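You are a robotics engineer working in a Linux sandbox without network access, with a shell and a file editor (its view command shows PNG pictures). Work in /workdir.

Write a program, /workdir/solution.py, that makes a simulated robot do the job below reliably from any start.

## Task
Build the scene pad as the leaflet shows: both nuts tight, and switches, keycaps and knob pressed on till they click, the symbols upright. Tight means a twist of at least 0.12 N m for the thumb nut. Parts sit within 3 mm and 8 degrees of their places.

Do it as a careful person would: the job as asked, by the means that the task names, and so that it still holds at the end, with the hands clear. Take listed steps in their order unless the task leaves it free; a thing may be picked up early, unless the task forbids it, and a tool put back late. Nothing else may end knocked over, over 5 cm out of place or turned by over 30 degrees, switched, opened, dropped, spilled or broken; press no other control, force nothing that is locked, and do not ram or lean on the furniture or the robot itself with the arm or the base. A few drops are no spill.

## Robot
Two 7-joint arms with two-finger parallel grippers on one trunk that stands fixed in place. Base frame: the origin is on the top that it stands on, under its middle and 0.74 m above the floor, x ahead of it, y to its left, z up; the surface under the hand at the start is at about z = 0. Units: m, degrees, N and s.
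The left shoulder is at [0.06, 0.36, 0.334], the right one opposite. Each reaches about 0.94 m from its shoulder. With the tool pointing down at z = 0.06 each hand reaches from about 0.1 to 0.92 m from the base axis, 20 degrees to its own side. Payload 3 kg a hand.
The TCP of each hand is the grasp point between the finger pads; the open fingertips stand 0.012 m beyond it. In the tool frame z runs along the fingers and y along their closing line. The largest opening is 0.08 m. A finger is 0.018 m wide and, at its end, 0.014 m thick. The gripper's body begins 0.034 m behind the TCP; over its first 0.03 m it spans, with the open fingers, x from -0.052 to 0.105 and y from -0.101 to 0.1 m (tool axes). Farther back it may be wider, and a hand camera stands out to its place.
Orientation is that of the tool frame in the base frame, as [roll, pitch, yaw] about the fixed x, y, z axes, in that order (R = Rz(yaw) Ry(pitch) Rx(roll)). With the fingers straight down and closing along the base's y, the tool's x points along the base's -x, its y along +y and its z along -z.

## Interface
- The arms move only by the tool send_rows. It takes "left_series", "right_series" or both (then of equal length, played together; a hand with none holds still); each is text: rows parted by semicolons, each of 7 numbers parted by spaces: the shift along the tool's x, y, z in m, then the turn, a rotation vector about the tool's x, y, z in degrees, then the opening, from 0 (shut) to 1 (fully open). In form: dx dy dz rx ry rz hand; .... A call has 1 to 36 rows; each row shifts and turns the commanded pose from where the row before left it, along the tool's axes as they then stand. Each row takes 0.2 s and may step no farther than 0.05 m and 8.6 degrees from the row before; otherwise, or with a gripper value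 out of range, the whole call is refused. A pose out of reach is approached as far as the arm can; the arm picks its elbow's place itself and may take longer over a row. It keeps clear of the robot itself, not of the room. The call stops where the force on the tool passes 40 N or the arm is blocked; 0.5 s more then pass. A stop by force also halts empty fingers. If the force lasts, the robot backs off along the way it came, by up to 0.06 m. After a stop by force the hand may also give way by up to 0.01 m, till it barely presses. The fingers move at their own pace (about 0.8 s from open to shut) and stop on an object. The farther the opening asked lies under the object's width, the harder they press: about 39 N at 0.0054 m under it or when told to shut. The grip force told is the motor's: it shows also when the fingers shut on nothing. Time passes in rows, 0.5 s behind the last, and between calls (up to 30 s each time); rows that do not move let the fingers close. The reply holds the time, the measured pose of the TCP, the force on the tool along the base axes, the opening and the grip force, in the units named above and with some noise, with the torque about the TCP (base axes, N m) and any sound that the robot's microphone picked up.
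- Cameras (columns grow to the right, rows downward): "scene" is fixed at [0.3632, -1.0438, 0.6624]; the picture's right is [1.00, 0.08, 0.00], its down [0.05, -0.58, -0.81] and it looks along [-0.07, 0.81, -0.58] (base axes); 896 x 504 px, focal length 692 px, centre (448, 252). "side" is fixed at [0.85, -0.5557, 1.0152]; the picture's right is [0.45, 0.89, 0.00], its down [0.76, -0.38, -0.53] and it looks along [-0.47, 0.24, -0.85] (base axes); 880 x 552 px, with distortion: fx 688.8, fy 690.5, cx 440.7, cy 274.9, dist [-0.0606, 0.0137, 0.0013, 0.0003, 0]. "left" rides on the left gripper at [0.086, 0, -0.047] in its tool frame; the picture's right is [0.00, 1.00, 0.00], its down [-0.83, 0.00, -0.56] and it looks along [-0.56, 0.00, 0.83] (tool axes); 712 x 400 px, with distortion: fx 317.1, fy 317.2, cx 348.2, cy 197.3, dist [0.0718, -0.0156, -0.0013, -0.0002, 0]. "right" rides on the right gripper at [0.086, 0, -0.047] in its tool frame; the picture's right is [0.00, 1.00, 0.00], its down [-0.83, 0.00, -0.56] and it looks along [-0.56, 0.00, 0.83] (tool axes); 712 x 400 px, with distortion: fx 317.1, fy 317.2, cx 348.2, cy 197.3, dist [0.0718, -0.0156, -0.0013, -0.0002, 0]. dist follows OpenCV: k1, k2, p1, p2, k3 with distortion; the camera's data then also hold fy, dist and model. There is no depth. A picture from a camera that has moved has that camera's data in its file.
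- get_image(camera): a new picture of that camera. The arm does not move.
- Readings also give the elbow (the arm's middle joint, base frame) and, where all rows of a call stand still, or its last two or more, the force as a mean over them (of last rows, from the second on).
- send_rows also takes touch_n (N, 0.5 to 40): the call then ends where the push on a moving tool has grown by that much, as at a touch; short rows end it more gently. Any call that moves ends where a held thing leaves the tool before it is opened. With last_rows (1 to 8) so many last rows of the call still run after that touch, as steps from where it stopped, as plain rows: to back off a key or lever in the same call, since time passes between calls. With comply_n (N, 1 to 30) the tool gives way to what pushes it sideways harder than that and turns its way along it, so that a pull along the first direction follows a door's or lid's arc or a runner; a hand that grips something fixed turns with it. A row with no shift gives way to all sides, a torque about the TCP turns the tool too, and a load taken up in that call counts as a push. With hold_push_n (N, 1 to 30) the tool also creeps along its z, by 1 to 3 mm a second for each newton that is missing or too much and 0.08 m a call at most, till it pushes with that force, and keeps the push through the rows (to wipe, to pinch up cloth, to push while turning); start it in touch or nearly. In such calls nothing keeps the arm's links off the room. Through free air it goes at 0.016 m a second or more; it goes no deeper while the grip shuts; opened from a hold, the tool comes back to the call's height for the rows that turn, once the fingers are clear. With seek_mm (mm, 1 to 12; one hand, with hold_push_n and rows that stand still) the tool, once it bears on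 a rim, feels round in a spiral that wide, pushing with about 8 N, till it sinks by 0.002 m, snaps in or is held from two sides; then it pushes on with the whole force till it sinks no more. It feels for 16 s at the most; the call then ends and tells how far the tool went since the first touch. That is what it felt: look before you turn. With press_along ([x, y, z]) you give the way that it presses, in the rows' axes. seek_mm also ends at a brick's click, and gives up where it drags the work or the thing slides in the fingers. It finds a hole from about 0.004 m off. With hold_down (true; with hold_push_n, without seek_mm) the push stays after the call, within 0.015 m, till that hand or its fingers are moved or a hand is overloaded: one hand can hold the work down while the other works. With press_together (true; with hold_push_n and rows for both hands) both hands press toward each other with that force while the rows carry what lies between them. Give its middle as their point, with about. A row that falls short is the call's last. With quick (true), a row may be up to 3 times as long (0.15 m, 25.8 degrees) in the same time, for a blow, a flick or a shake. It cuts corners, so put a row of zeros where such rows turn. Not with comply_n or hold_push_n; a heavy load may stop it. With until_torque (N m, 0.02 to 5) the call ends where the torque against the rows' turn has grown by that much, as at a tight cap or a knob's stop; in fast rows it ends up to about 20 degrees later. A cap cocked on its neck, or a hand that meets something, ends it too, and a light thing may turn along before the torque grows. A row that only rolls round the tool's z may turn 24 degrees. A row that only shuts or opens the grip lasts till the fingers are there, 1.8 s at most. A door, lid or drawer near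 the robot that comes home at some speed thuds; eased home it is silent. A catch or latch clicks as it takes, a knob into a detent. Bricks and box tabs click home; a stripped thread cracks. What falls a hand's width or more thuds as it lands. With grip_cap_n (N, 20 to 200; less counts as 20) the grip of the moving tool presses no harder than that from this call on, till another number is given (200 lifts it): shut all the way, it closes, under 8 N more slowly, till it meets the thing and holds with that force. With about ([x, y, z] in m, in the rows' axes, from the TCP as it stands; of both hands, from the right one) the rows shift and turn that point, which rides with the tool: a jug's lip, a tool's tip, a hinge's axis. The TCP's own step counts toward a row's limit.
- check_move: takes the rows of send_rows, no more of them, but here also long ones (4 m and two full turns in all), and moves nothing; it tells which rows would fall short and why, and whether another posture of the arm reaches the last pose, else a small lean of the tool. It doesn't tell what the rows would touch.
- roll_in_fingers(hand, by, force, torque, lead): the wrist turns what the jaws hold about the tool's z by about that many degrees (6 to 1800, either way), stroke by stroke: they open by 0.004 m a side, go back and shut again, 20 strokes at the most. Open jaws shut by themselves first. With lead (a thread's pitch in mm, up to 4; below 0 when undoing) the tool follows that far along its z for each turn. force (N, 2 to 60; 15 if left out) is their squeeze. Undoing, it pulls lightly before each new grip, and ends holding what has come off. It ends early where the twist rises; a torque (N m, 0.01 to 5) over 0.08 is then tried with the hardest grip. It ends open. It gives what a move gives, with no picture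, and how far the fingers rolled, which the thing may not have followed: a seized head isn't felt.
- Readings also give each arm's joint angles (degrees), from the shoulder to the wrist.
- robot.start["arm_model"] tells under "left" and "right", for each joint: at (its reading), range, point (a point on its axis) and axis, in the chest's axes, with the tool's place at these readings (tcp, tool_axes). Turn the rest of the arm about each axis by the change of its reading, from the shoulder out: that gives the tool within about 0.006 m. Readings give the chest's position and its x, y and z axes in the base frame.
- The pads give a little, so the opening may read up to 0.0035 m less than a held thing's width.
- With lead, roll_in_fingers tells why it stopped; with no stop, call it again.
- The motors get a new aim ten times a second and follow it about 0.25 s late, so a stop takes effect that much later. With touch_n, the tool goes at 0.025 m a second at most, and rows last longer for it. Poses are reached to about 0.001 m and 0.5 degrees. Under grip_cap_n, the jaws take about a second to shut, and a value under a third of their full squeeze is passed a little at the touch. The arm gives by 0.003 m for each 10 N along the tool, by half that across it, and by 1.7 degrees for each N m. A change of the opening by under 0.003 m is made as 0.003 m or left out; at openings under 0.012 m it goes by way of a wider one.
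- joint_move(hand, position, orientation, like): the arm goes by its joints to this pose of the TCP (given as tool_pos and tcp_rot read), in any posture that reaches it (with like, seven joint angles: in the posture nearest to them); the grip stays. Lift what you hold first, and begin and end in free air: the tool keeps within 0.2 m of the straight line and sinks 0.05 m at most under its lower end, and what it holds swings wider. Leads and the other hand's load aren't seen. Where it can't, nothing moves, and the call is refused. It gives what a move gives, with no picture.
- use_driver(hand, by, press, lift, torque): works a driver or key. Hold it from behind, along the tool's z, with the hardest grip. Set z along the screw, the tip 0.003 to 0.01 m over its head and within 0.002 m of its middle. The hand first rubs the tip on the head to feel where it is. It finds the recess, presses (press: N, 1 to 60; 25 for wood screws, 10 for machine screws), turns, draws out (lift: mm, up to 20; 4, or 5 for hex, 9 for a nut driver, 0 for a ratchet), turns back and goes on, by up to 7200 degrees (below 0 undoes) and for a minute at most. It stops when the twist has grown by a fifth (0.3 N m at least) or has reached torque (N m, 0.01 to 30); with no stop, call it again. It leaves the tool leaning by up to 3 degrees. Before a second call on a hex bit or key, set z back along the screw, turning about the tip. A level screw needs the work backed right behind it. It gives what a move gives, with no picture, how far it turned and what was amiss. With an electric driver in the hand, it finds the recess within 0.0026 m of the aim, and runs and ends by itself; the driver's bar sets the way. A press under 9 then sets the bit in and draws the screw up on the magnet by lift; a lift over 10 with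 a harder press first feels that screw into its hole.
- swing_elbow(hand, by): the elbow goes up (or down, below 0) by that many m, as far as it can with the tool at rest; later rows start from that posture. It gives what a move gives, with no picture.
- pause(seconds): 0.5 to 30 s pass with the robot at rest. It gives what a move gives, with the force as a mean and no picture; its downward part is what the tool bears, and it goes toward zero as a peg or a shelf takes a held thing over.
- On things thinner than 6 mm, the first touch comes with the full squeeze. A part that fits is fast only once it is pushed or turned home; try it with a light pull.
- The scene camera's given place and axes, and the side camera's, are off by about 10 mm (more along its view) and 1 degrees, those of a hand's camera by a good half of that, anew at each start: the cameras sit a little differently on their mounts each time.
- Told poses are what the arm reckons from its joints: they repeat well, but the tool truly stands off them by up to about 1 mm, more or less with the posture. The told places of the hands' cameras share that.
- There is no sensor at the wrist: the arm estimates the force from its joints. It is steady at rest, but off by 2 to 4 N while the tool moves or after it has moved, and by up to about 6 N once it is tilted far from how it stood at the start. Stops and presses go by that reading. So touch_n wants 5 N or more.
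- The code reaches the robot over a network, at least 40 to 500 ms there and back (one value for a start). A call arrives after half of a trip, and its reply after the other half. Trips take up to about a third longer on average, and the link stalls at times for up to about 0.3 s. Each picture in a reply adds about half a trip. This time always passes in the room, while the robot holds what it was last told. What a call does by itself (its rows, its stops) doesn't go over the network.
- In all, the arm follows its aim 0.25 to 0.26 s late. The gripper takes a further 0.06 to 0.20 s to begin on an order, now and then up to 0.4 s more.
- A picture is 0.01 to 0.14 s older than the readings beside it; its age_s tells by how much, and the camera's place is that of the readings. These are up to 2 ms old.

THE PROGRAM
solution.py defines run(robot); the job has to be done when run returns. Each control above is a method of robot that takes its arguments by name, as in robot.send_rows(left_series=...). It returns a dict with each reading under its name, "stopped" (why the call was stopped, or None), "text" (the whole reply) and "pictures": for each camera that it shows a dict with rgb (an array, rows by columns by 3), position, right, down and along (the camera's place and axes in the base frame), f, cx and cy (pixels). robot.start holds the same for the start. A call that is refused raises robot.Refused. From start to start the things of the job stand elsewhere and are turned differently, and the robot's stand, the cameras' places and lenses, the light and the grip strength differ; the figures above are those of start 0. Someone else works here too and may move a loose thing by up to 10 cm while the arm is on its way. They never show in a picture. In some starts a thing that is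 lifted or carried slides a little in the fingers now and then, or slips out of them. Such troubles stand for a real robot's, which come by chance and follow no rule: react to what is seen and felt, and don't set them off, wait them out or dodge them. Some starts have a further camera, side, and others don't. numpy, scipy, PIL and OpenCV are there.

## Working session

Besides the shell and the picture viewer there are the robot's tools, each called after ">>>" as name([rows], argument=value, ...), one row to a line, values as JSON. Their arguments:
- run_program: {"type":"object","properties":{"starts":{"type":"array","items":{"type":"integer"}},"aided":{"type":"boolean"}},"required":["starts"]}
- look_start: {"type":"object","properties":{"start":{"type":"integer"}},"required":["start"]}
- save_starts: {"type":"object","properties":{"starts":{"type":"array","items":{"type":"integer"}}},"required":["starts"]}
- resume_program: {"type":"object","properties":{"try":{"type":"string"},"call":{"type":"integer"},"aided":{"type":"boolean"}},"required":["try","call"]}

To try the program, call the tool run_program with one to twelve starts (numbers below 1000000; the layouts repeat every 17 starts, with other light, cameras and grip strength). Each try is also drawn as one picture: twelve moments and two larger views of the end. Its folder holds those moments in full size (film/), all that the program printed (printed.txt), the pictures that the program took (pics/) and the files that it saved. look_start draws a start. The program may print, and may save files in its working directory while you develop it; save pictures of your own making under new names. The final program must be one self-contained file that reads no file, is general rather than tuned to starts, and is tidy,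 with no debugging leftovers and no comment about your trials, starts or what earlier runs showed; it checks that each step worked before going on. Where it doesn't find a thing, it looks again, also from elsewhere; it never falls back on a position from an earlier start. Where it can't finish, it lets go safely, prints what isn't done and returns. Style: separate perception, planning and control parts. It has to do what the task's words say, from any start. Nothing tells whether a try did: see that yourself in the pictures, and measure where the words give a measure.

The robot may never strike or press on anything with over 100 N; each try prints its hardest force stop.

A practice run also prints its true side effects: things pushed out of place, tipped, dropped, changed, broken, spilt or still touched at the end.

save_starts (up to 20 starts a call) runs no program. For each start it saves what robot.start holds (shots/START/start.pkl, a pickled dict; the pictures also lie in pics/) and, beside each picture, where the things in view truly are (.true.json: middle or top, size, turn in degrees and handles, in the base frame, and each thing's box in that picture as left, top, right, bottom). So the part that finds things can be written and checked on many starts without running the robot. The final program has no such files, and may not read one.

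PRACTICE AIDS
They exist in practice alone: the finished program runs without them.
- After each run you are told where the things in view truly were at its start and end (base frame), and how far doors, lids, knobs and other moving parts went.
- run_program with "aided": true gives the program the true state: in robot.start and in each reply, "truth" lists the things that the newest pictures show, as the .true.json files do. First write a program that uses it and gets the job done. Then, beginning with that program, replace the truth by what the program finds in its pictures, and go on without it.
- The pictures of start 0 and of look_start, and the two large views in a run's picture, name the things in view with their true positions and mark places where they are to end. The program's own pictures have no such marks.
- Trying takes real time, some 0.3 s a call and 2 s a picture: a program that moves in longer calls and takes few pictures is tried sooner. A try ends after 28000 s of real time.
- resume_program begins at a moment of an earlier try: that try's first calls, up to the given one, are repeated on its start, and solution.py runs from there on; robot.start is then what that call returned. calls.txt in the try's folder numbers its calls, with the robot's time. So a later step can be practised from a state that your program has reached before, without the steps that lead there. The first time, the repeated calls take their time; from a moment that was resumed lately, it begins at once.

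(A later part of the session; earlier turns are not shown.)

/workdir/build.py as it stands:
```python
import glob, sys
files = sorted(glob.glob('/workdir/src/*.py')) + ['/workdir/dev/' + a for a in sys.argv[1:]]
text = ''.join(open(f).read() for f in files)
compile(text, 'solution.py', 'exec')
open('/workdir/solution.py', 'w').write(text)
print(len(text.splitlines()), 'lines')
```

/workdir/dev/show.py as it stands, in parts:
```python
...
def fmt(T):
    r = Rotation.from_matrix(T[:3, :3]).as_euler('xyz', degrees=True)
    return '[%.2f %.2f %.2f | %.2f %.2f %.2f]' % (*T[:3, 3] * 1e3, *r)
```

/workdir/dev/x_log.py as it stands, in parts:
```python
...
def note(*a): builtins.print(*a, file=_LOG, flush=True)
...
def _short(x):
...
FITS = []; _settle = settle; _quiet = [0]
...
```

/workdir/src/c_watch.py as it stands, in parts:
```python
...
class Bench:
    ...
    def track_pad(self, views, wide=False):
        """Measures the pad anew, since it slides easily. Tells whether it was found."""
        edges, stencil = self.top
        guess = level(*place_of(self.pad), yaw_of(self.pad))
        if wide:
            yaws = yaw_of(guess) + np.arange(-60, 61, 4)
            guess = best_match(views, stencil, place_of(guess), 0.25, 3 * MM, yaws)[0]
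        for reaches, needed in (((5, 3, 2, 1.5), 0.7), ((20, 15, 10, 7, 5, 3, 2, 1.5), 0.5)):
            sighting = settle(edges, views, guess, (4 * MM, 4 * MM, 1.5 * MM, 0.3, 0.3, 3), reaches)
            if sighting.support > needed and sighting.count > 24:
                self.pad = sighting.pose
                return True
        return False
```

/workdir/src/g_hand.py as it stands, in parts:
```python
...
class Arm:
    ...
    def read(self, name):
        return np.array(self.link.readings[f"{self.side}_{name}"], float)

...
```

```bash
cd /workdir; cat src/b_sight.py src/e_room.py
```

```text
# ======================================================================================================
# Perception: pictures, and models of edges that are fitted to them
# ======================================================================================================

ROBOT = 2                                                   # marks the pixels that the robot may cover


class View:
    """One picture with its lens, the told pose of its camera and the correction of that pose."""

    def __init__(self, picture, fix=np.eye(4), tool=None):
        self.rgb = picture["rgb"].astype(np.float32)
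        axes = np.column_stack([picture["right"], picture["down"], picture["along"]])
        self.told = frame(picture["position"], Rotation.from_matrix(axes).as_matrix())
        self.fix, self.tool = fix, tool
        self.lens = np.array([[picture["f"], 0, picture["cx"]], [0, picture.get("fy", picture["f"]), picture["cy"]],
                              [0, 0, 1]], float)
        self.distortion = np.array(picture.get("dist", np.zeros(5)), float)
        self.hidden = np.zeros(self.rgb.shape[:2], np.uint8)

    @property
    def camera(self):
        return self.told @ self.fix

    def pixels(self, points):
        """Pixels of points given in the camera's frame."""
        x, y = np.moveaxis(points[..., :2] / np.maximum(points[..., 2:], MM), -1, 0)
        k1, k2, p1, p2, k3 = self.distortion
        r2 = np.minimum(x * x + y * y, 2.5)
        gain = 1 + r2 * (k1 + r2 * (k2 + r2 * k3))
        bent = np.stack([x * gain + 2 * p1 * x * y + p2 * (r2 + 2 * x * x),
                         y * gain + p1 * (r2 + 2 * y * y) + 2 * p2 * x * y], -1)
        return bent * np.diag(self.lens)[:2] + self.lens[:2, 2]

    def project(self, points):
        return self.pixels(apply(inv(self.camera), points))

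    def sample(self, pixels, image=None):
        pixels = pixels.astype(np.float32)
        return cv2.remap(self.rgb if image is None else image, pixels[..., 0], pixels[..., 1], cv2.INTER_LINEAR,
                         borderMode=cv2.BORDER_REPLICATE)

    def shows(self, pixels, margin=4):
        size = np.array(self.hidden.shape[::-1])
        inside = ((pixels > margin) & (pixels < size - 1 - margin)).all(-1)
        u, v = np.moveaxis(np.clip(pixels, 0, size - 1).astype(int), -1, 0)
        return inside & (self.hidden[v, u] == 0)

    def hide(self, corners, margin=3):
        """Marks what a convex body, given in the base frame, covers."""
        points = apply(inv(self.camera), np.linspace(corners[:, None], corners, 16).reshape(-1, 3))
        pixels = self.pixels(points[points[:, 2] > 0.01])
        if len(pixels):
            hull = cv2.convexHull(np.round(pixels).astype(np.int32))
            cv2.fillConvexPoly(self.hidden, hull, 1)
            cv2.polylines(self.hidden, [hull], True, 1, 2 * margin)

    def without(self, *bodies):
        view = copy.copy(self)
        view.hidden = self.hidden.copy()
        for corners in bodies:
            view.hide(corners)
        return view

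    @cached_property
    def smooth(self):
        return cv2.GaussianBlur(self.rgb, (0, 0), 0.7)

    @cached_property
    def rays(self):
        """Directions, in the camera's frame, of every fourth pixel each way."""
        height, width = self.hidden.shape
        pixels = np.stack(np.meshgrid(np.arange(1.5, width, 4), np.arange(1.5, height, 4)), -1)
        flat = cv2.undistortPoints(pixels.reshape(-1, 1, 2), self.lens, self.distortion).reshape(pixels.shape)
        return unit(np.dstack([flat, np.ones(flat.shape[:2])]))

    def hide_balls(self, balls, margin):
        middles, radii = apply(inv(self.camera), balls[:, :3]), balls[:, 3] + margin
        distances = norm(middles, axis=1)
        outside = distances > radii
        covered = self.rays @ unit(middles[outside]).T > np.sqrt(1 - (radii / distances)[outside] ** 2)
        self.hidden |= ROBOT * cv2.resize(covered.any(-1).astype(np.uint8), self.hidden.shape[::-1])

    def before_robot(self):
        """The view for a thing that is known to lie in front of the robot."""
        view = copy.copy(self)
        view.hidden = self.hidden % ROBOT
        return view

    def plan(self, image, points):
        """The image's values at points of the room, and zero where the view doesn't show them."""
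        local = apply(inv(self.camera), points)
        pixels = self.pixels(local)
        shown = self.shows(pixels) & (local[..., 2] > 0.02)
        return self.sample(pixels, image) * shown.reshape(shown.shape + (1,) * (image.ndim - 2))

    @cached_property
    def tints(self):
        """For each pixel, against the table's grey: how much lighter, redder than green and yellower than blue."""
        small = self.rgb[2::4, 2::4]
        rays = self.rays @ self.camera[:3, :3].T
        spots = place_of(self.camera) + rays * (self.camera[2, 3] / np.maximum(-rays[..., 2:], 1e-3))
        grey = (np.ptp(small, axis=2) < 0.25 * small.mean(2)) & (small.mean(2) > 55) & (self.hidden[2::4, 2::4] == 0)
        near = grey & (np.abs(spots[..., :2] - (0.25, 0)) < (0.2, 0.4)).all(-1)
        table = np.median(small[near if near.sum() > 300 else grey if grey.any() else ...].reshape(-1, 3), 0)
        mix = np.array([[1 / 3, 1 / 3, 1 / 3], [1, -1, 0], [0.5, 0.5, -1]])
        return (np.log((self.rgb + 15) / (table + 15)) @ mix.T).astype(np.float32)


# Points on edges, the edges' directions, points on their inner side, and the colour direction in which the
# inner side exceeds the outer.
Edges = namedtuple("Edges", "at along inner hue")

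LIGHT = np.ones(3) / 3
DARK = -LIGHT
RED, GREEN, BLUE = np.array([1, -0.5, -0.5]), np.array([-1, 1, 0]), np.array([-1, 0, 1])
ORANGE, YELLOW = -BLUE, np.array([0.5, 0.5, -1])
SHINY = np.zeros(3)                                         # may be lighter or darker


def join(*sets):
    return Edges(*(np.concatenate(column) for column in zip(*sets)))


def pick(edges, which):
    return Edges(*(column[which] for column in edges))


def moved(pose, edges):
    return Edges(apply(pose, edges.at), edges.along @ pose[:3, :3].T, apply(pose, edges.inner), edges.hue)


def rectangle(length, width, x=0.0, y=0.0, z=0.0):
    """Corners, counterclockwise; the measures are in mm as in all shapes below."""
    return (np.array([[-1, -1, 0], [1, -1, 0], [1, 1, 0], [-1, 1, 0]]) * [length / 2, width / 2, 0] + [x, y, z]) * MM


def square(side, x=0.0, y=0.0, z=0.0):
    return rectangle(side, side, x, y, z)


def circle(diameter, x=0.0, y=0.0, z=0.0, count=20):
    angle = (np.arange(count) + 0.5) * 2 * np.pi / count
    return (np.c_[np.cos(angle), np.sin(angle), 0 * angle] * diameter / 2 / np.cos(np.pi / count) + [x, y, z]) * MM


def strokes(starts, ends, inner, hue, spacing):
    counts = np.maximum(1, np.round(norm(ends - starts, axis=1) / (spacing * MM))).astype(int)
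    k = np.repeat(np.arange(len(starts)), counts)
    share = (np.arange(len(k)) - (np.cumsum(counts) - counts)[k] + 0.5) / counts[k]
    return Edges(starts[k] + share[:, None] * (ends - starts)[k], unit(ends - starts)[k],
                 np.broadcast_to(inner, starts.shape)[k], np.tile(np.array(hue, float), (len(k), 1)))


def outline(corners, hue, spacing, eye=None, inset=0.0):
    """Sides of a level polygon with its inside to the left; with an eye, only those that hide their wall."""
    starts, ends = corners, np.roll(corners, -1, 0)
    along = unit(ends - starts)
    left = np.cross([0, 0, 1.0], along)
    keep = np.ones(len(starts), bool) if eye is None else ((eye - starts) * left).sum(1) > 0
    return strokes((starts + inset * MM * along)[keep], (ends - inset * MM * along)[keep],
                   ((starts + ends) / 2 + MM * left)[keep], hue, spacing)


def silhouette(low, top, hue, spacing, eye, foot=True):
    """Outline of the convex body between two level polygons, as the eye above it sees it."""
    next_low, next_top = np.roll(low, -1, 0), np.roll(top, -1, 0)
    seen = (np.cross(next_low - low, top - low) * (eye - low)).sum(1) > 0
    flank = seen != np.roll(seen, 1)
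    return strokes(np.concatenate([low[seen & foot], top[~seen], low[flank]]),
                   np.concatenate([next_low[seen & foot], next_top[~seen], top[flank]]),
                   (low.mean(0) + top.mean(0)) / 2, hue, spacing)


def in_picture(view, edges):
    """Those of the edges (in the camera's frame) that the view shows, with their pixels and outward normals."""
    pixels = view.pixels(edges.at)
    normals = unit((view.pixels(edges.at + 0.1 * MM * edges.along) - pixels)[:, ::-1] * [1, -1])
    normals *= np.sign(((pixels - view.pixels(edges.inner)) * normals).sum(1))[:, None]
    shown = view.shows(pixels) & (edges.at[:, 2] > 0.02)
    return shown, pixels[shown], normals[shown]


def contrast(steps, hues):
    """How well colour steps suit the hues that are expected of them."""
    return np.where(hues.any(-1), (steps * hues).sum(-1), np.abs(steps.mean(-1)))


def trace(view, pixels, normals, hues, reach):
    """Offset and strength of the steepest colour step along each normal."""
    if not len(pixels):
        return np.zeros(0), np.zeros(0)
    offsets = np.arange(-reach - 2, reach + 2.01, 0.25)
    profile = view.sample(pixels[:, None] + offsets[:, None] * normals[:, None])
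    slope = contrast(-4 * gaussian_filter1d(profile, 2.5, axis=1, order=1)[:, 7:-7], hues[:, None])
    before, here, after = slope[:, :-2], slope[:, 1:-1], slope[:, 2:]
    peaks = np.where((here >= before) & (here > after), here, 0)
    top = (np.arange(len(pixels)), peaks.argmax(1))
    fine = 0.125 * (before - after)[top] / np.minimum((before - 2 * here + after)[top], -1e-6)
    return offsets[8:-8][top[1]] + np.clip(fine, -0.125, 0.125), peaks[top]


Fit = namedtuple("Fit", "values support count")
FAINT = 3.0                                                 # grey levels a pixel: weaker steps are no edges


def adjust(shape, views, in_camera, spreads, reaches):
    """Finds the values for which in_camera(view, values) lays the shape on the edges in the views.

    The values start at zero and are expected within their spreads; the search narrows through the reaches
    (pixels). The support is the share of the visible edge points that lie on an edge in the end.
    """
    spreads = np.asarray(spreads, float)
    values = np.zeros(len(spreads))
    for reach in reaches:
        misses, slopes, count = [], [], 0
        for view in views:
            pose = in_camera(view, values * spreads)
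            edges = shape(place_of(inv(pose)))
            shown, pixels, normals = in_picture(view, moved(pose, edges))
            offsets, strengths = trace(view, pixels, normals, edges.hue[shown], reach)
            found, count = strengths > FAINT, count + len(pixels)
            nudged = [view.pixels(apply(in_camera(view, (values + 1e-4 * step) * spreads), edges.at[shown][found]))
                      for step in np.eye(len(values))]
            slopes.append(((nudged - pixels[found]) * normals[found]).sum(-1).T / 1e-4)
            misses.append(-offsets[found])
        misses, slopes = np.concatenate(misses), np.concatenate(slopes)
        step = np.zeros(len(values))
        for _ in range(8):
            weights = 4 / (1 + ((misses + slopes @ step) / (0.15 * reach + 0.05)) ** 2)
            step = -np.linalg.solve(slopes.T @ (slopes * weights[:, None]) + np.eye(len(values)),
                                    slopes.T @ (weights * misses) + values)
        values += step
    return Fit(values * spreads, (np.abs(misses + slopes @ step) < 0.6).sum() / max(count, 1), count)


Sighting = namedtuple("Sighting", "pose support count")
ON_TABLE = (3 * MM, 3 * MM, 0.7 * MM, 0.1, 0.1, 5)
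ANYHOW = (3 * MM, 3 * MM, 3 * MM, 3, 3, 3)


def settle(shape, views, guess, spreads=ON_TABLE, reaches=(5, 4, 3, 2, 1.5)):
    """The pose near the guess at which the shape fits the views."""
    fit = adjust(shape, views, lambda view, step: inv(view.camera) @ guess @ twist(step), spreads, reaches)
    return Sighting(guess @ twist(fit.values), fit.support, fit.count)


def best(sightings):
    return max(sightings, key=lambda sighting: sighting.support)


def ball_gaps(balls, others):
    """Smallest gap for each posture between its balls and the others, which stand still or move with it."""
    if others.ndim == 2:
        distances = cdist(balls[..., :3].reshape(-1, 3), others[:, :3]).reshape(*balls.shape[:2], -1)
    else:
        distances = norm(balls[:, :, None, :3] - others[:, None, :, :3], axis=-1)
    return (distances - balls[:, :, None, 3] - others[..., None, :, 3]).min((1, 2))


TRAVEL_FLOOR = 0.055
BERTH = 0.032                                               # the robot keeps its hands at least that far from itself
ELBOW_ROOM = 0.17                                           # what any arm needs round its shoulder to turn
JOINT_WEIGHTS = np.array([1, 1.5, 1, 1, 0.7, 0.7, 0.2])


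class Room:
    """Where the arms may go.

    At first they stay high and over the ground that the robot covered at the start. Once the leaflet is found,
    they keep off it and in front of its back, where a wall may be.
    """

    def __init__(self, arms):
        self.arms, self.leaflet, self.clutter = arms, None, None
        self.at_start = np.r_[self.robot_balls(), [[*SHOULDER * (1, way, 1), ELBOW_ROOM] for way in (1, -1)]]
        self.fence = self._fence(turn("z", np.arange(0, 360, 10.0))[:, :3, 0], 0.02)

    def _fence(self, normals, slack):
        return np.c_[normals, (self.at_start[:, :3] @ normals.T + self.at_start[:, 3:]).max(0) + slack]

    def robot_balls(self, without=None):
        """The mast and the arms. Once the room is furnished, the arm that doesn't work waits on its perch."""
        resting = without is not None and self.leaflet is not None
        return np.concatenate([MAST_BALLS] + [np.r_[arm.chain.foot, arm.chain.balls(PERCH if resting else arm.q)[0]]
                                              for arm in self.arms if arm is not without])

    def in_the_way(self, arm, q):
        """The balls of the robot that can hide the table from this arm's camera."""
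        return np.r_[self.robot_balls(without=arm), arm.chain.foot, arm.chain.balls(q)[0, :FIRST_BALL[6]]]

    def furnish(self, leaflet, backward):
        corners = leaflet_corners(leaflet)
        self.leaflet = ConvexHull(corners).equations
        self.fence = self._fence(backward[None], 0.0)
        self.fence[0, 3] = max(self.fence[0, 3], (corners @ backward).max() - 0.02)

    def clearance(self, arm, q, load=NO_LOAD, at_work=False):
        """For each posture, the smallest gap that is left beyond the margins; below zero it isn't safe.

        The arm travels high over the clutter and well away from the robot; at work it may come close to both.
        """
        balls = arm.chain.balls(q, load)
        middles, radii, heights = balls[..., :3], balls[..., 3], balls[..., 2] - balls[..., 3]
        _, shoulder, _, elbow, forearm, wrist, hand, held = FIRST_BALL
        other, berth = self.robot_balls(without=arm), BERTH + (0.0 if at_work else 0.009)
        gaps = [((self.fence[:, 3] - middles @ self.fence[:, :3].T).min(2) - radii).min(1),
                ball_gaps(balls[:, shoulder:], other[:len(MAST_BALLS)]) - (0.0 if at_work else 0.012),
                ball_gaps(balls[:, shoulder:], other[len(MAST_BALLS):]) - berth,
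                ball_gaps(balls[:, forearm:], arm.chain.foot) - berth,
                ball_gaps(balls[:, forearm + 2:], balls[:, :shoulder]) - berth,
                ball_gaps(balls[:, wrist:], balls[:, shoulder:elbow - 2]) - berth * 0.7,
                ball_gaps(balls[:, hand:], balls[:, elbow:wrist - 2]),
                heights[:, shoulder:hand].min(1) - TRAVEL_FLOOR]
        if self.leaflet is not None:
            gaps.append(((middles @ self.leaflet[:, :3].T + self.leaflet[:, 3]).max(2) - radii).min(1) - 0.015)
        if not at_work:
            gaps.append(heights[:, forearm:].min(1) - (LEAFLET_HEIGHT + 0.03 if self.leaflet is None else TRAVEL_FLOOR))
        elif self.clutter is not None:
            body = slice(hand, held - FINGER_BALLS)
            gaps.append(ball_gaps(balls[:, body], self.clutter) - 0.002)
        return np.min(gaps, 0)

    def awkwardness(self, arm, q, load=NO_LOAD, at_work=False):
        """A cost for each posture: infinite if it isn't safe, low with the elbow up, a straight wrist and room."""
        q = np.atleast_2d(q)
        clearance, slack = self.clearance(arm, q, load, at_work), arm.chain.slack(q)
        cost = (0.3 * np.abs(q[:, 2]) + 0.4 * np.maximum(0, np.abs(q[:, 4]) - 45) + np.maximum(0, q[:, 3] - 160)
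                + 3 * np.maximum(0, 8 - slack) + 2000 * np.maximum(0, 0.012 - clearance))
        return np.where((clearance > 0) & (slack > 1.5), cost, np.inf)

    def posture(self, arm, hover, work=None, load=NO_LOAD):
        """The best posture to travel to at the hovering pose, from which the tool can go on to work; and its cost."""
        above, below = arm.chain.postures(hover), arm.chain.postures(hover if work is None else work)
        if not len(above) or not len(below):
            return None, np.inf
        costs = self.awkwardness(arm, above, load)
        if work is not None:
            leaps = cdist(above, below, "chebyshev")
            onward = self.awkwardness(arm, below, load, True) + np.where(leaps < 60, np.maximum(0, leaps - 25), np.inf)
            costs = np.maximum(costs, onward.min(1))
        costs += 0.04 * np.abs(above - arm.q).sum(1)
        return (above[costs.argmin()], costs.min()) if np.isfinite(costs.min()) else (None, np.inf)

    def hand_room(self, tool):
        """The gap that any hand at this pose has to the mast and the arms' feet, beyond what it must keep."""
        hand = np.c_[apply(tool, HAND_BALLS[:, :3]), HAND_BALLS[:, 3]][None]
        return min(ball_gaps(hand, MAST_BALLS)[0], *(ball_gaps(hand, arm.chain.foot)[0] - BERTH for arm in self.arms))

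    def straight_way(self, arm, goal, load):
        """Tool poses that lead gently along a straight line to the goal posture; None if the arm can't follow it."""
        tools = arm.chain.tool(np.linspace(arm.q, goal, 30))
        start, end = tools[[0, -1]]
        yaw = np.diff(np.unwrap([yaw_of(tool) for tool in tools], period=360)).sum()
        lean = [frame(rotation=pose[:3, :3]) for pose in (start, turn("z", -yaw) @ end)]
        count = int(max(norm(place_of(end) - place_of(start)) / 0.024, (abs(yaw) + norm(untwist(inv(lean[0]) @ lean[1]))) / 8))
        poses = [frame(place_of(start) + share * (place_of(end) - place_of(start))) @ turn("z", share * yaw) @ blend(*lean, share)
                 for share in np.linspace(0, 1, count + 2)]
        postures = [arm.q]
        for pose in poses[1:]:
            postures.append(arm.chain.follow(postures[-1], pose))
            if postures[-1] is None:
                return None
        self.clutter = None
        if (self.clearance(arm, np.array(postures[1:]), load, True) > 0).all() and np.abs(postures[-1] - goal).max() < 70:
            return poses

    def routes(self, arm, goal, load, dice):
        """Yields lists of postures that lead to the goal along free, straight joint paths, shortest first."""
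        start = arm.q
        needed = min(0.0, self.clearance(arm, start, load)[0] - 2 * MM)

        def free(a, b):
            postures = np.linspace(a, b, int(np.abs(b - a).max() / 2.5) + 2)
            least = np.minimum(0, needed + np.abs(postures - start).max(1) * 0.5 * MM)
            return all((self.clearance(arm, postures[::stride], load) >= least[::stride]).all()
                       for stride in (6, 1))

        def length(*way):
            return sum(norm((b - a) * JOINT_WEIGHTS) for a, b in zip(way, way[1:]))

        if free(start, goal):
            yield [goal]
        vias = start + dice.uniform(0, 1, (500, 1)) * (goal - start)
        vias += dice.normal(size=vias.shape) * dice.uniform(5, 40, (500, 1))
        vias = vias[(arm.chain.slack(vias) > 4) & (self.clearance(arm, vias, load) > 5 * MM)]
        from_start, to_goal = [], []
        for via in sorted(vias, key=lambda via: length(start, via, goal))[:150]:
            ends = free(start, via), free(via, goal)
            if all(ends):
                yield [via, goal]
            elif any(ends):
                (from_start if ends[0] else to_goal).append(via)
        for a, b in sorted(itertools.product(from_start, to_goal), key=lambda pair: length(start, *pair, goal))[:300]:
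            if free(a, b):
                yield [a, b, goal]


def legs(chain, start, end):
    """Splits a straight joint path till the tool keeps near the straight line, and not far under it, on each leg."""
    places = chain.tool(np.linspace(start, end, 9))[:, :3, 3]
    astray = norm(places - np.linspace(places[0], places[-1], 9), axis=1).max()
    if astray < 0.14 and places[:, 2].min() > places[[0, -1], 2].min() - 0.035:
        return [end]
    middle = (start + end) / 2
    return legs(chain, start, middle) + legs(chain, middle, end)
```

```bash
cd /workdir; cat dev/ed.py; cat dev/x_log.py; cat dev/sl.sh dev/cl.sh; sed -i 's/((20, 15, 10, 7, 5, 3, 2, 1.5), 0.5))/((20, 15, 10, 7, 5, 3, 2, 1.5), 0.42))/' src/c_watch.py; grep -n "0.42" src/c_watch.py; cat dev/q4.py; cat dev/lib.py
```

```text
def sub(p,*pairs):
    p='/workdir/src/'+p; s=open(p).read()
    for a,b in zip(pairs[::2],pairs[1::2]):
        assert s.count(a)==1,(p,a,s.count(a)); s=s.replace(a,b)
    open(p,'w').write(s)
def between(p,a,b,new):
    p='/workdir/src/'+p; s=open(p).read(); assert s.count(a)==1,(p,a,s.count(a)); i=s.index(a); j=s.index(b,i+1) if b else len(s)
    open(p,'w').write(s[:i]+new+s[j:])

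import pickle, builtins, time
np.set_printoptions(precision=3, suppress=True, linewidth=170)
_LOG = open('log.txt', 'w'); PICS = []
def note(*a): builtins.print(*a, file=_LOG, flush=True)
_call = Link.call
Link.count = 0
def _logged(self, name, **k):
    t = self.readings['time_s']
    try: r = _call(self, name, **k)
    except NoWay as e:
        note('   REFUSED', name, str(e)[:100], np.round(k.get('like', []))); raise
    Link.count += 1
    if name == 'get_image':
        self.last = r; return r
    side = k.get('hand') or ('left' if 'left_series' in k else 'right')
    lines = [l for l in r['text'].split('\n') if not l.startswith(('left_', 'right_', 'time_s', 'chest', 'head', 'stops so', 'right joints allow', 'left joints allow'))]
    opts = {a: b for a, b in k.items() if a not in ('hand', 'position', 'orientation', 'like', 'left_series', 'right_series')}
    what = 'joint' if name == 'joint_move' else '%d rows' % (k[side + '_series'].count(';') + 1) if name == 'send_rows' else name
    extra = ' dq %s' % np.round(np.array(r[side + '_joint angles']) - k['like']).astype(int).tolist() if 'like' in k else ''
    note('   #%d %.1f %s %s %s' % (Link.count, r['time_s'], side[0], what, opts or ''), np.round(np.array(r[side + '_tool_pos']) * 1e3, 1).tolist(), r[side + '_tcp_rot'], 'q', np.round(r[side + '_joint angles']).astype(int).tolist(), extra, 'F', r[side + '_force'], 'Mz %.2f gap %.1f' % (r[side + '_moment'][2], r[side + '_finger_gap'] * 1e3), ' / '.join(l[:230] for l in lines).replace("; the commanded pose now lies on the row's line, as far along as the tool got", ''))
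    return r
Link.call = _logged
def _can(self, *poses):
    steps = [untwist(inv(a) @ b) for a, b in zip((self.aim, *poses), poses)]
    text = self.link.robot.check_move(**self.rows(steps))['text']; Link.count += 1
    note('   #%d check' % Link.count, text[:260].replace('\n', ' ')); return 'fall short' not in text
Arm.can_reach = _can
_look = Arm.look
def _looked(self):
    v = _look(self); r = self.link.last
    pic = dict(r['pictures'][self.side]); pic['rgb'] = cv2.imencode('.png', pic['rgb'])[1]
    PICS.append(dict(n=Link.count, side=self.side, pic=pic, fix=self.camera_fix, gap=self.gap, readings={k: x for k, x in self.link.readings.items() if k not in ('pictures', 'text', 'truth')}, truth=r.get('truth')))
    v.number = len(PICS) - 1
    note('   #%d picture %d' % (Link.count, v.number))
    return v
Arm.look = _looked

_depth = [0]
def _short(x):
    if isinstance(x, np.ndarray) and x.shape == (4, 4): return fmt(x)
    if isinstance(x, Sighting): return '%s %.2f/%d' % (fmt(x.pose), x.support, x.count)
    if isinstance(x, Kind): return x.name
    if isinstance(x, Seat): return x.label
    if isinstance(x, Arm): return x.side
    if isinstance(x, Plan): return 'Plan(%.0f %s %s)' % (x.cost, x.arm.side[0], fmt(x.grip))
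    if isinstance(x, View): return 'view%d' % getattr(x, 'number', -1)
    if isinstance(x, (list, tuple)): return '(' + ', '.join(_short(y) for y in x[:3]) + (' ..%d' % len(x) if len(x) > 3 else '') + ')'
    if isinstance(x, float): return '%.4f' % x
    if callable(x): return getattr(x, '__name__', None) or x.func.__name__ + ' ' + ' '.join(a for a in x.args if isinstance(a, str))
    return str(x)[:60].replace('\n', '')
def _wrap(owner, name, before=True, after=True):
    f = getattr(owner, name)
    def g(self, *a, **k):
        if before: note('>', name, _short(a), k or '')
        t = time.process_time()
        try: r = f(self, *a, **k)
        except Setback as e:
            if before and not hasattr(e, 'told'): e.told = 1; note('! SETBACK in', name, e)
            raise
        if after and (r is not None or not before): note('<', name, _short(r), '%.1fs' % (time.process_time() - t))
        return r
    setattr(owner, name, g)
for _n in 'get_bearings calibrate feel_deck examine find take set_down put_aside insert screw_tight press_top fasten retake left_in_seat find_pad mount recover turn_over inspect'.split():
    if hasattr(Job, _n): _wrap(Job, _n)
for _n in 'to_seat aside out_of_corner outlook'.split(): _wrap(Planner, _n, False)
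for _n in 'touch press screw'.split(): _wrap(Arm, _n, False)
_wrap(Bench, 'next_to_search', False)
FITS = []; _settle = settle; _quiet = [0]
def settle(shape, views, guess, *a, **k):
    s = _settle(shape, views, guess, *a, **k)
    if not _quiet[0]:
        import sys
        who = sys._getframe(1).f_code.co_name
        FITS.append(dict(who=who, shape=_short(shape), views=[getattr(v, 'number', -1) for v in views], guess=guess, pose=s.pose, support=s.support))
        note('  fit', who, _short(shape), [getattr(v, 'number', -1) for v in views], _short(s), 'moved', fmt(inv(guess) @ s.pose), *(['in hand', fmt(inv(views[0].tool) @ s.pose)] if 'hold' in who else []))
    return s
_discover = discover
def discover(kind, view, rough):
    _quiet[0] = 1; s = _discover(kind, view, rough); _quiet[0] = 0
    FITS.append(dict(who='discover', shape=kind.name + '_edges', views=[view.number], guess=rough, pose=s.pose, support=s.support))
    note('  discover', kind.name, view.number, _short(s), 'from', fmt(rough)); return s
_cfb = camera_fix_and_base
def camera_fix_and_base(views, guess):
    r = _cfb(views, guess); note('  camera', _short(r)); return r
_run = run
def save():
    for k in range(0, len(PICS), 60): pickle.dump(PICS[k:k + 60], open('log%02d.pkl' % (k // 60), 'wb'))
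    pickle.dump(FITS, open('fits.pkl', 'wb'))
def run(robot):
    try: _run(robot)
    except Exception:
        import traceback; note(traceback.format_exc()); builtins.print(traceback.format_exc()[-600:])
    finally: save()
_insert = Job.insert
def _inserted(self, seat, goal):
    _insert(self, seat, goal)
    arm = self.arm; view = self.picture(arm); pad = self.bench.pad
    self.bench.track_pad([view])
    note('  ENTERED', seat.label, arm.side, view.number, 'over %.2f' % (self.over_home(seat) * 1e3), 'table %.2f' % (arm.table_z * 1e3), 'seat-held in tool', np.round(1e3 * (place_of(inv(view.tool) @ self.bench.pad @ goal) - place_of(arm.held)), 2), 'pad z %.2f' % (self.bench.pad[2, 3] * 1e3))
    self.bench.pad = pad
Job.insert = _inserted
#!/bin/bash
# sl.sh RUN [width]: the log without joint angles and plain orientations
bash /workdir/dev/cl.sh $1 400 | sed -E 's/ q \[[^]]*\]//; s/ Mz -?[0-9.]+//; s/\{.touch_n.: ([0-9.]+)\}/touch\1/; s/ \((left|right) hand\): the force on the tool passed its limit/ LIMIT/; s/\(the readings are.*//; s/ moved \[[^]]*\] in hand/ in hand/' | cut -c1-${2:-170}
#!/bin/bash
# cl.sh RUN : the log with shortened lines
grep -v "picture [0-9]*$" /workdir/runs/$1/log.txt | sed -E 's/ dq \[[^]]*\]//; s/stopped in row/STOP/; s/ \((left|right) hand\): the force on the tool changed by as much as was asked//; s/ -?0\.00 -?0\.00 / /g; s/\{.grip_cap_n.: 40\}/grip/; s/, / /g; s/  +/ /g' | cut -c1-${2:-200}
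135:        for reaches, needed in (((5, 3, 2, 1.5), 0.7), ((20, 15, 10, 7, 5, 3, 2, 1.5), 0.42)):

for _n in 'try_to_take move_aside make_room'.split(): _wrap(Job, _n)
_star = star
def star(view, guess, reach):
    _quiet[0] += 1; s = _star(view, guess, reach); _quiet[0] -= 1
    if not _quiet[0]:
        FITS.append(dict(who='star', shape='knob_edges', views=[getattr(view, 'number', -1)], guess=guess, pose=s.pose, support=s.support))
        note('  star', getattr(view, 'number', -1), _short(s), 'in hand', fmt(inv(view.tool) @ s.pose))
    return s
def _build(self):
    self.get_bearings()
    for arm in self.room.arms:
        with suppress(Setback): self.persist(self.calibrate, arm, tries=3)
    for seat in SEATS:
        if seat.label not in ('board', 'plate', 'left nut', 'pause switch', 'pause cap', 'knob'): continue
        try: self.persist(self.mount, seat, tries=2 + (seat.label in ('board', 'plate')))
        except Setback:
            print('FAILED', seat.label)
            if seat.label in ('board', 'plate'): raise
            with suppress(Setback): self.recover()
Job.build = _build
def _finish(self):
    with suppress(Setback): self.recover(); self.park()
Job.finish = _finish
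"""exec's the source modules into one namespace for offline work"""
import glob, pickle, sys, time
for _f in sorted(glob.glob('/workdir/src/*.py')) + ['/workdir/dev/show.py']:
    exec(compile(open(_f).read(), _f, 'exec'))
np.set_printoptions(precision=3, suppress=True, linewidth=170)
def raw(run): return [l for f in sorted(glob.glob(f'/workdir/runs/{run}/log*.pkl')) for l in pickle.load(open(f, 'rb'))]
def load(run, only=None):
    out = []
    for k, l in enumerate(raw(run)):
        if only is not None and k not in only:
            out.append(None); continue
        pic = dict(l['pic'])
        if pic['rgb'].ndim < 3: pic['rgb'] = cv2.imdecode(pic['rgb'], 1)
        v = View(pic, l['fix']); v.tool = v.told @ inv(MOUNT); v.info = l; v.side = l.get('side') or l.get('hand')
        for finger in finger_corners(l['gap']): v.hide(apply(v.tool, finger))
        if 'readings' in l:
            class A: pass
            v.arms = []
            for s in SIDES:
                a = A(); a.side = s; a.chain = Chain(s, RANGES); a.q = np.array(l['readings'][s + '_joint angles']); v.arms.append(a)
        out.append(v)
    return out
RANGES = [[-164, 164], [-99, 99], [-164, 164], [6, 174], [-164, 164], [-33, 179], [-209, 119]]
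```

```bash
cd /workdir; cat >> dev/x_log.py <<'EOF'
_faint = faint_fit
def faint_fit(shape, view, guess, reach):
    s = _faint(shape, view, guess, reach)
    if not _quiet[0]:
        FITS.append(dict(who='faint', shape='knob_edges', views=[getattr(view, 'number', -1)], guess=guess, pose=s.pose, support=s.support))
        note('  fit recognise faint', getattr(view, 'number', -1), _short(s), 'in hand', fmt(inv(view.tool) @ s.pose))
    return s
EOF
python - <<'EOF'
s=open('/workdir/dev/q4.py').read()
i=s.index('_star = star'); j=s.index('def _build')
open('/workdir/dev/q4.py','w').write(s[:i]+s[j:])
EOF
python build.py show.py x_log.py
```

```text
2247 lines
```

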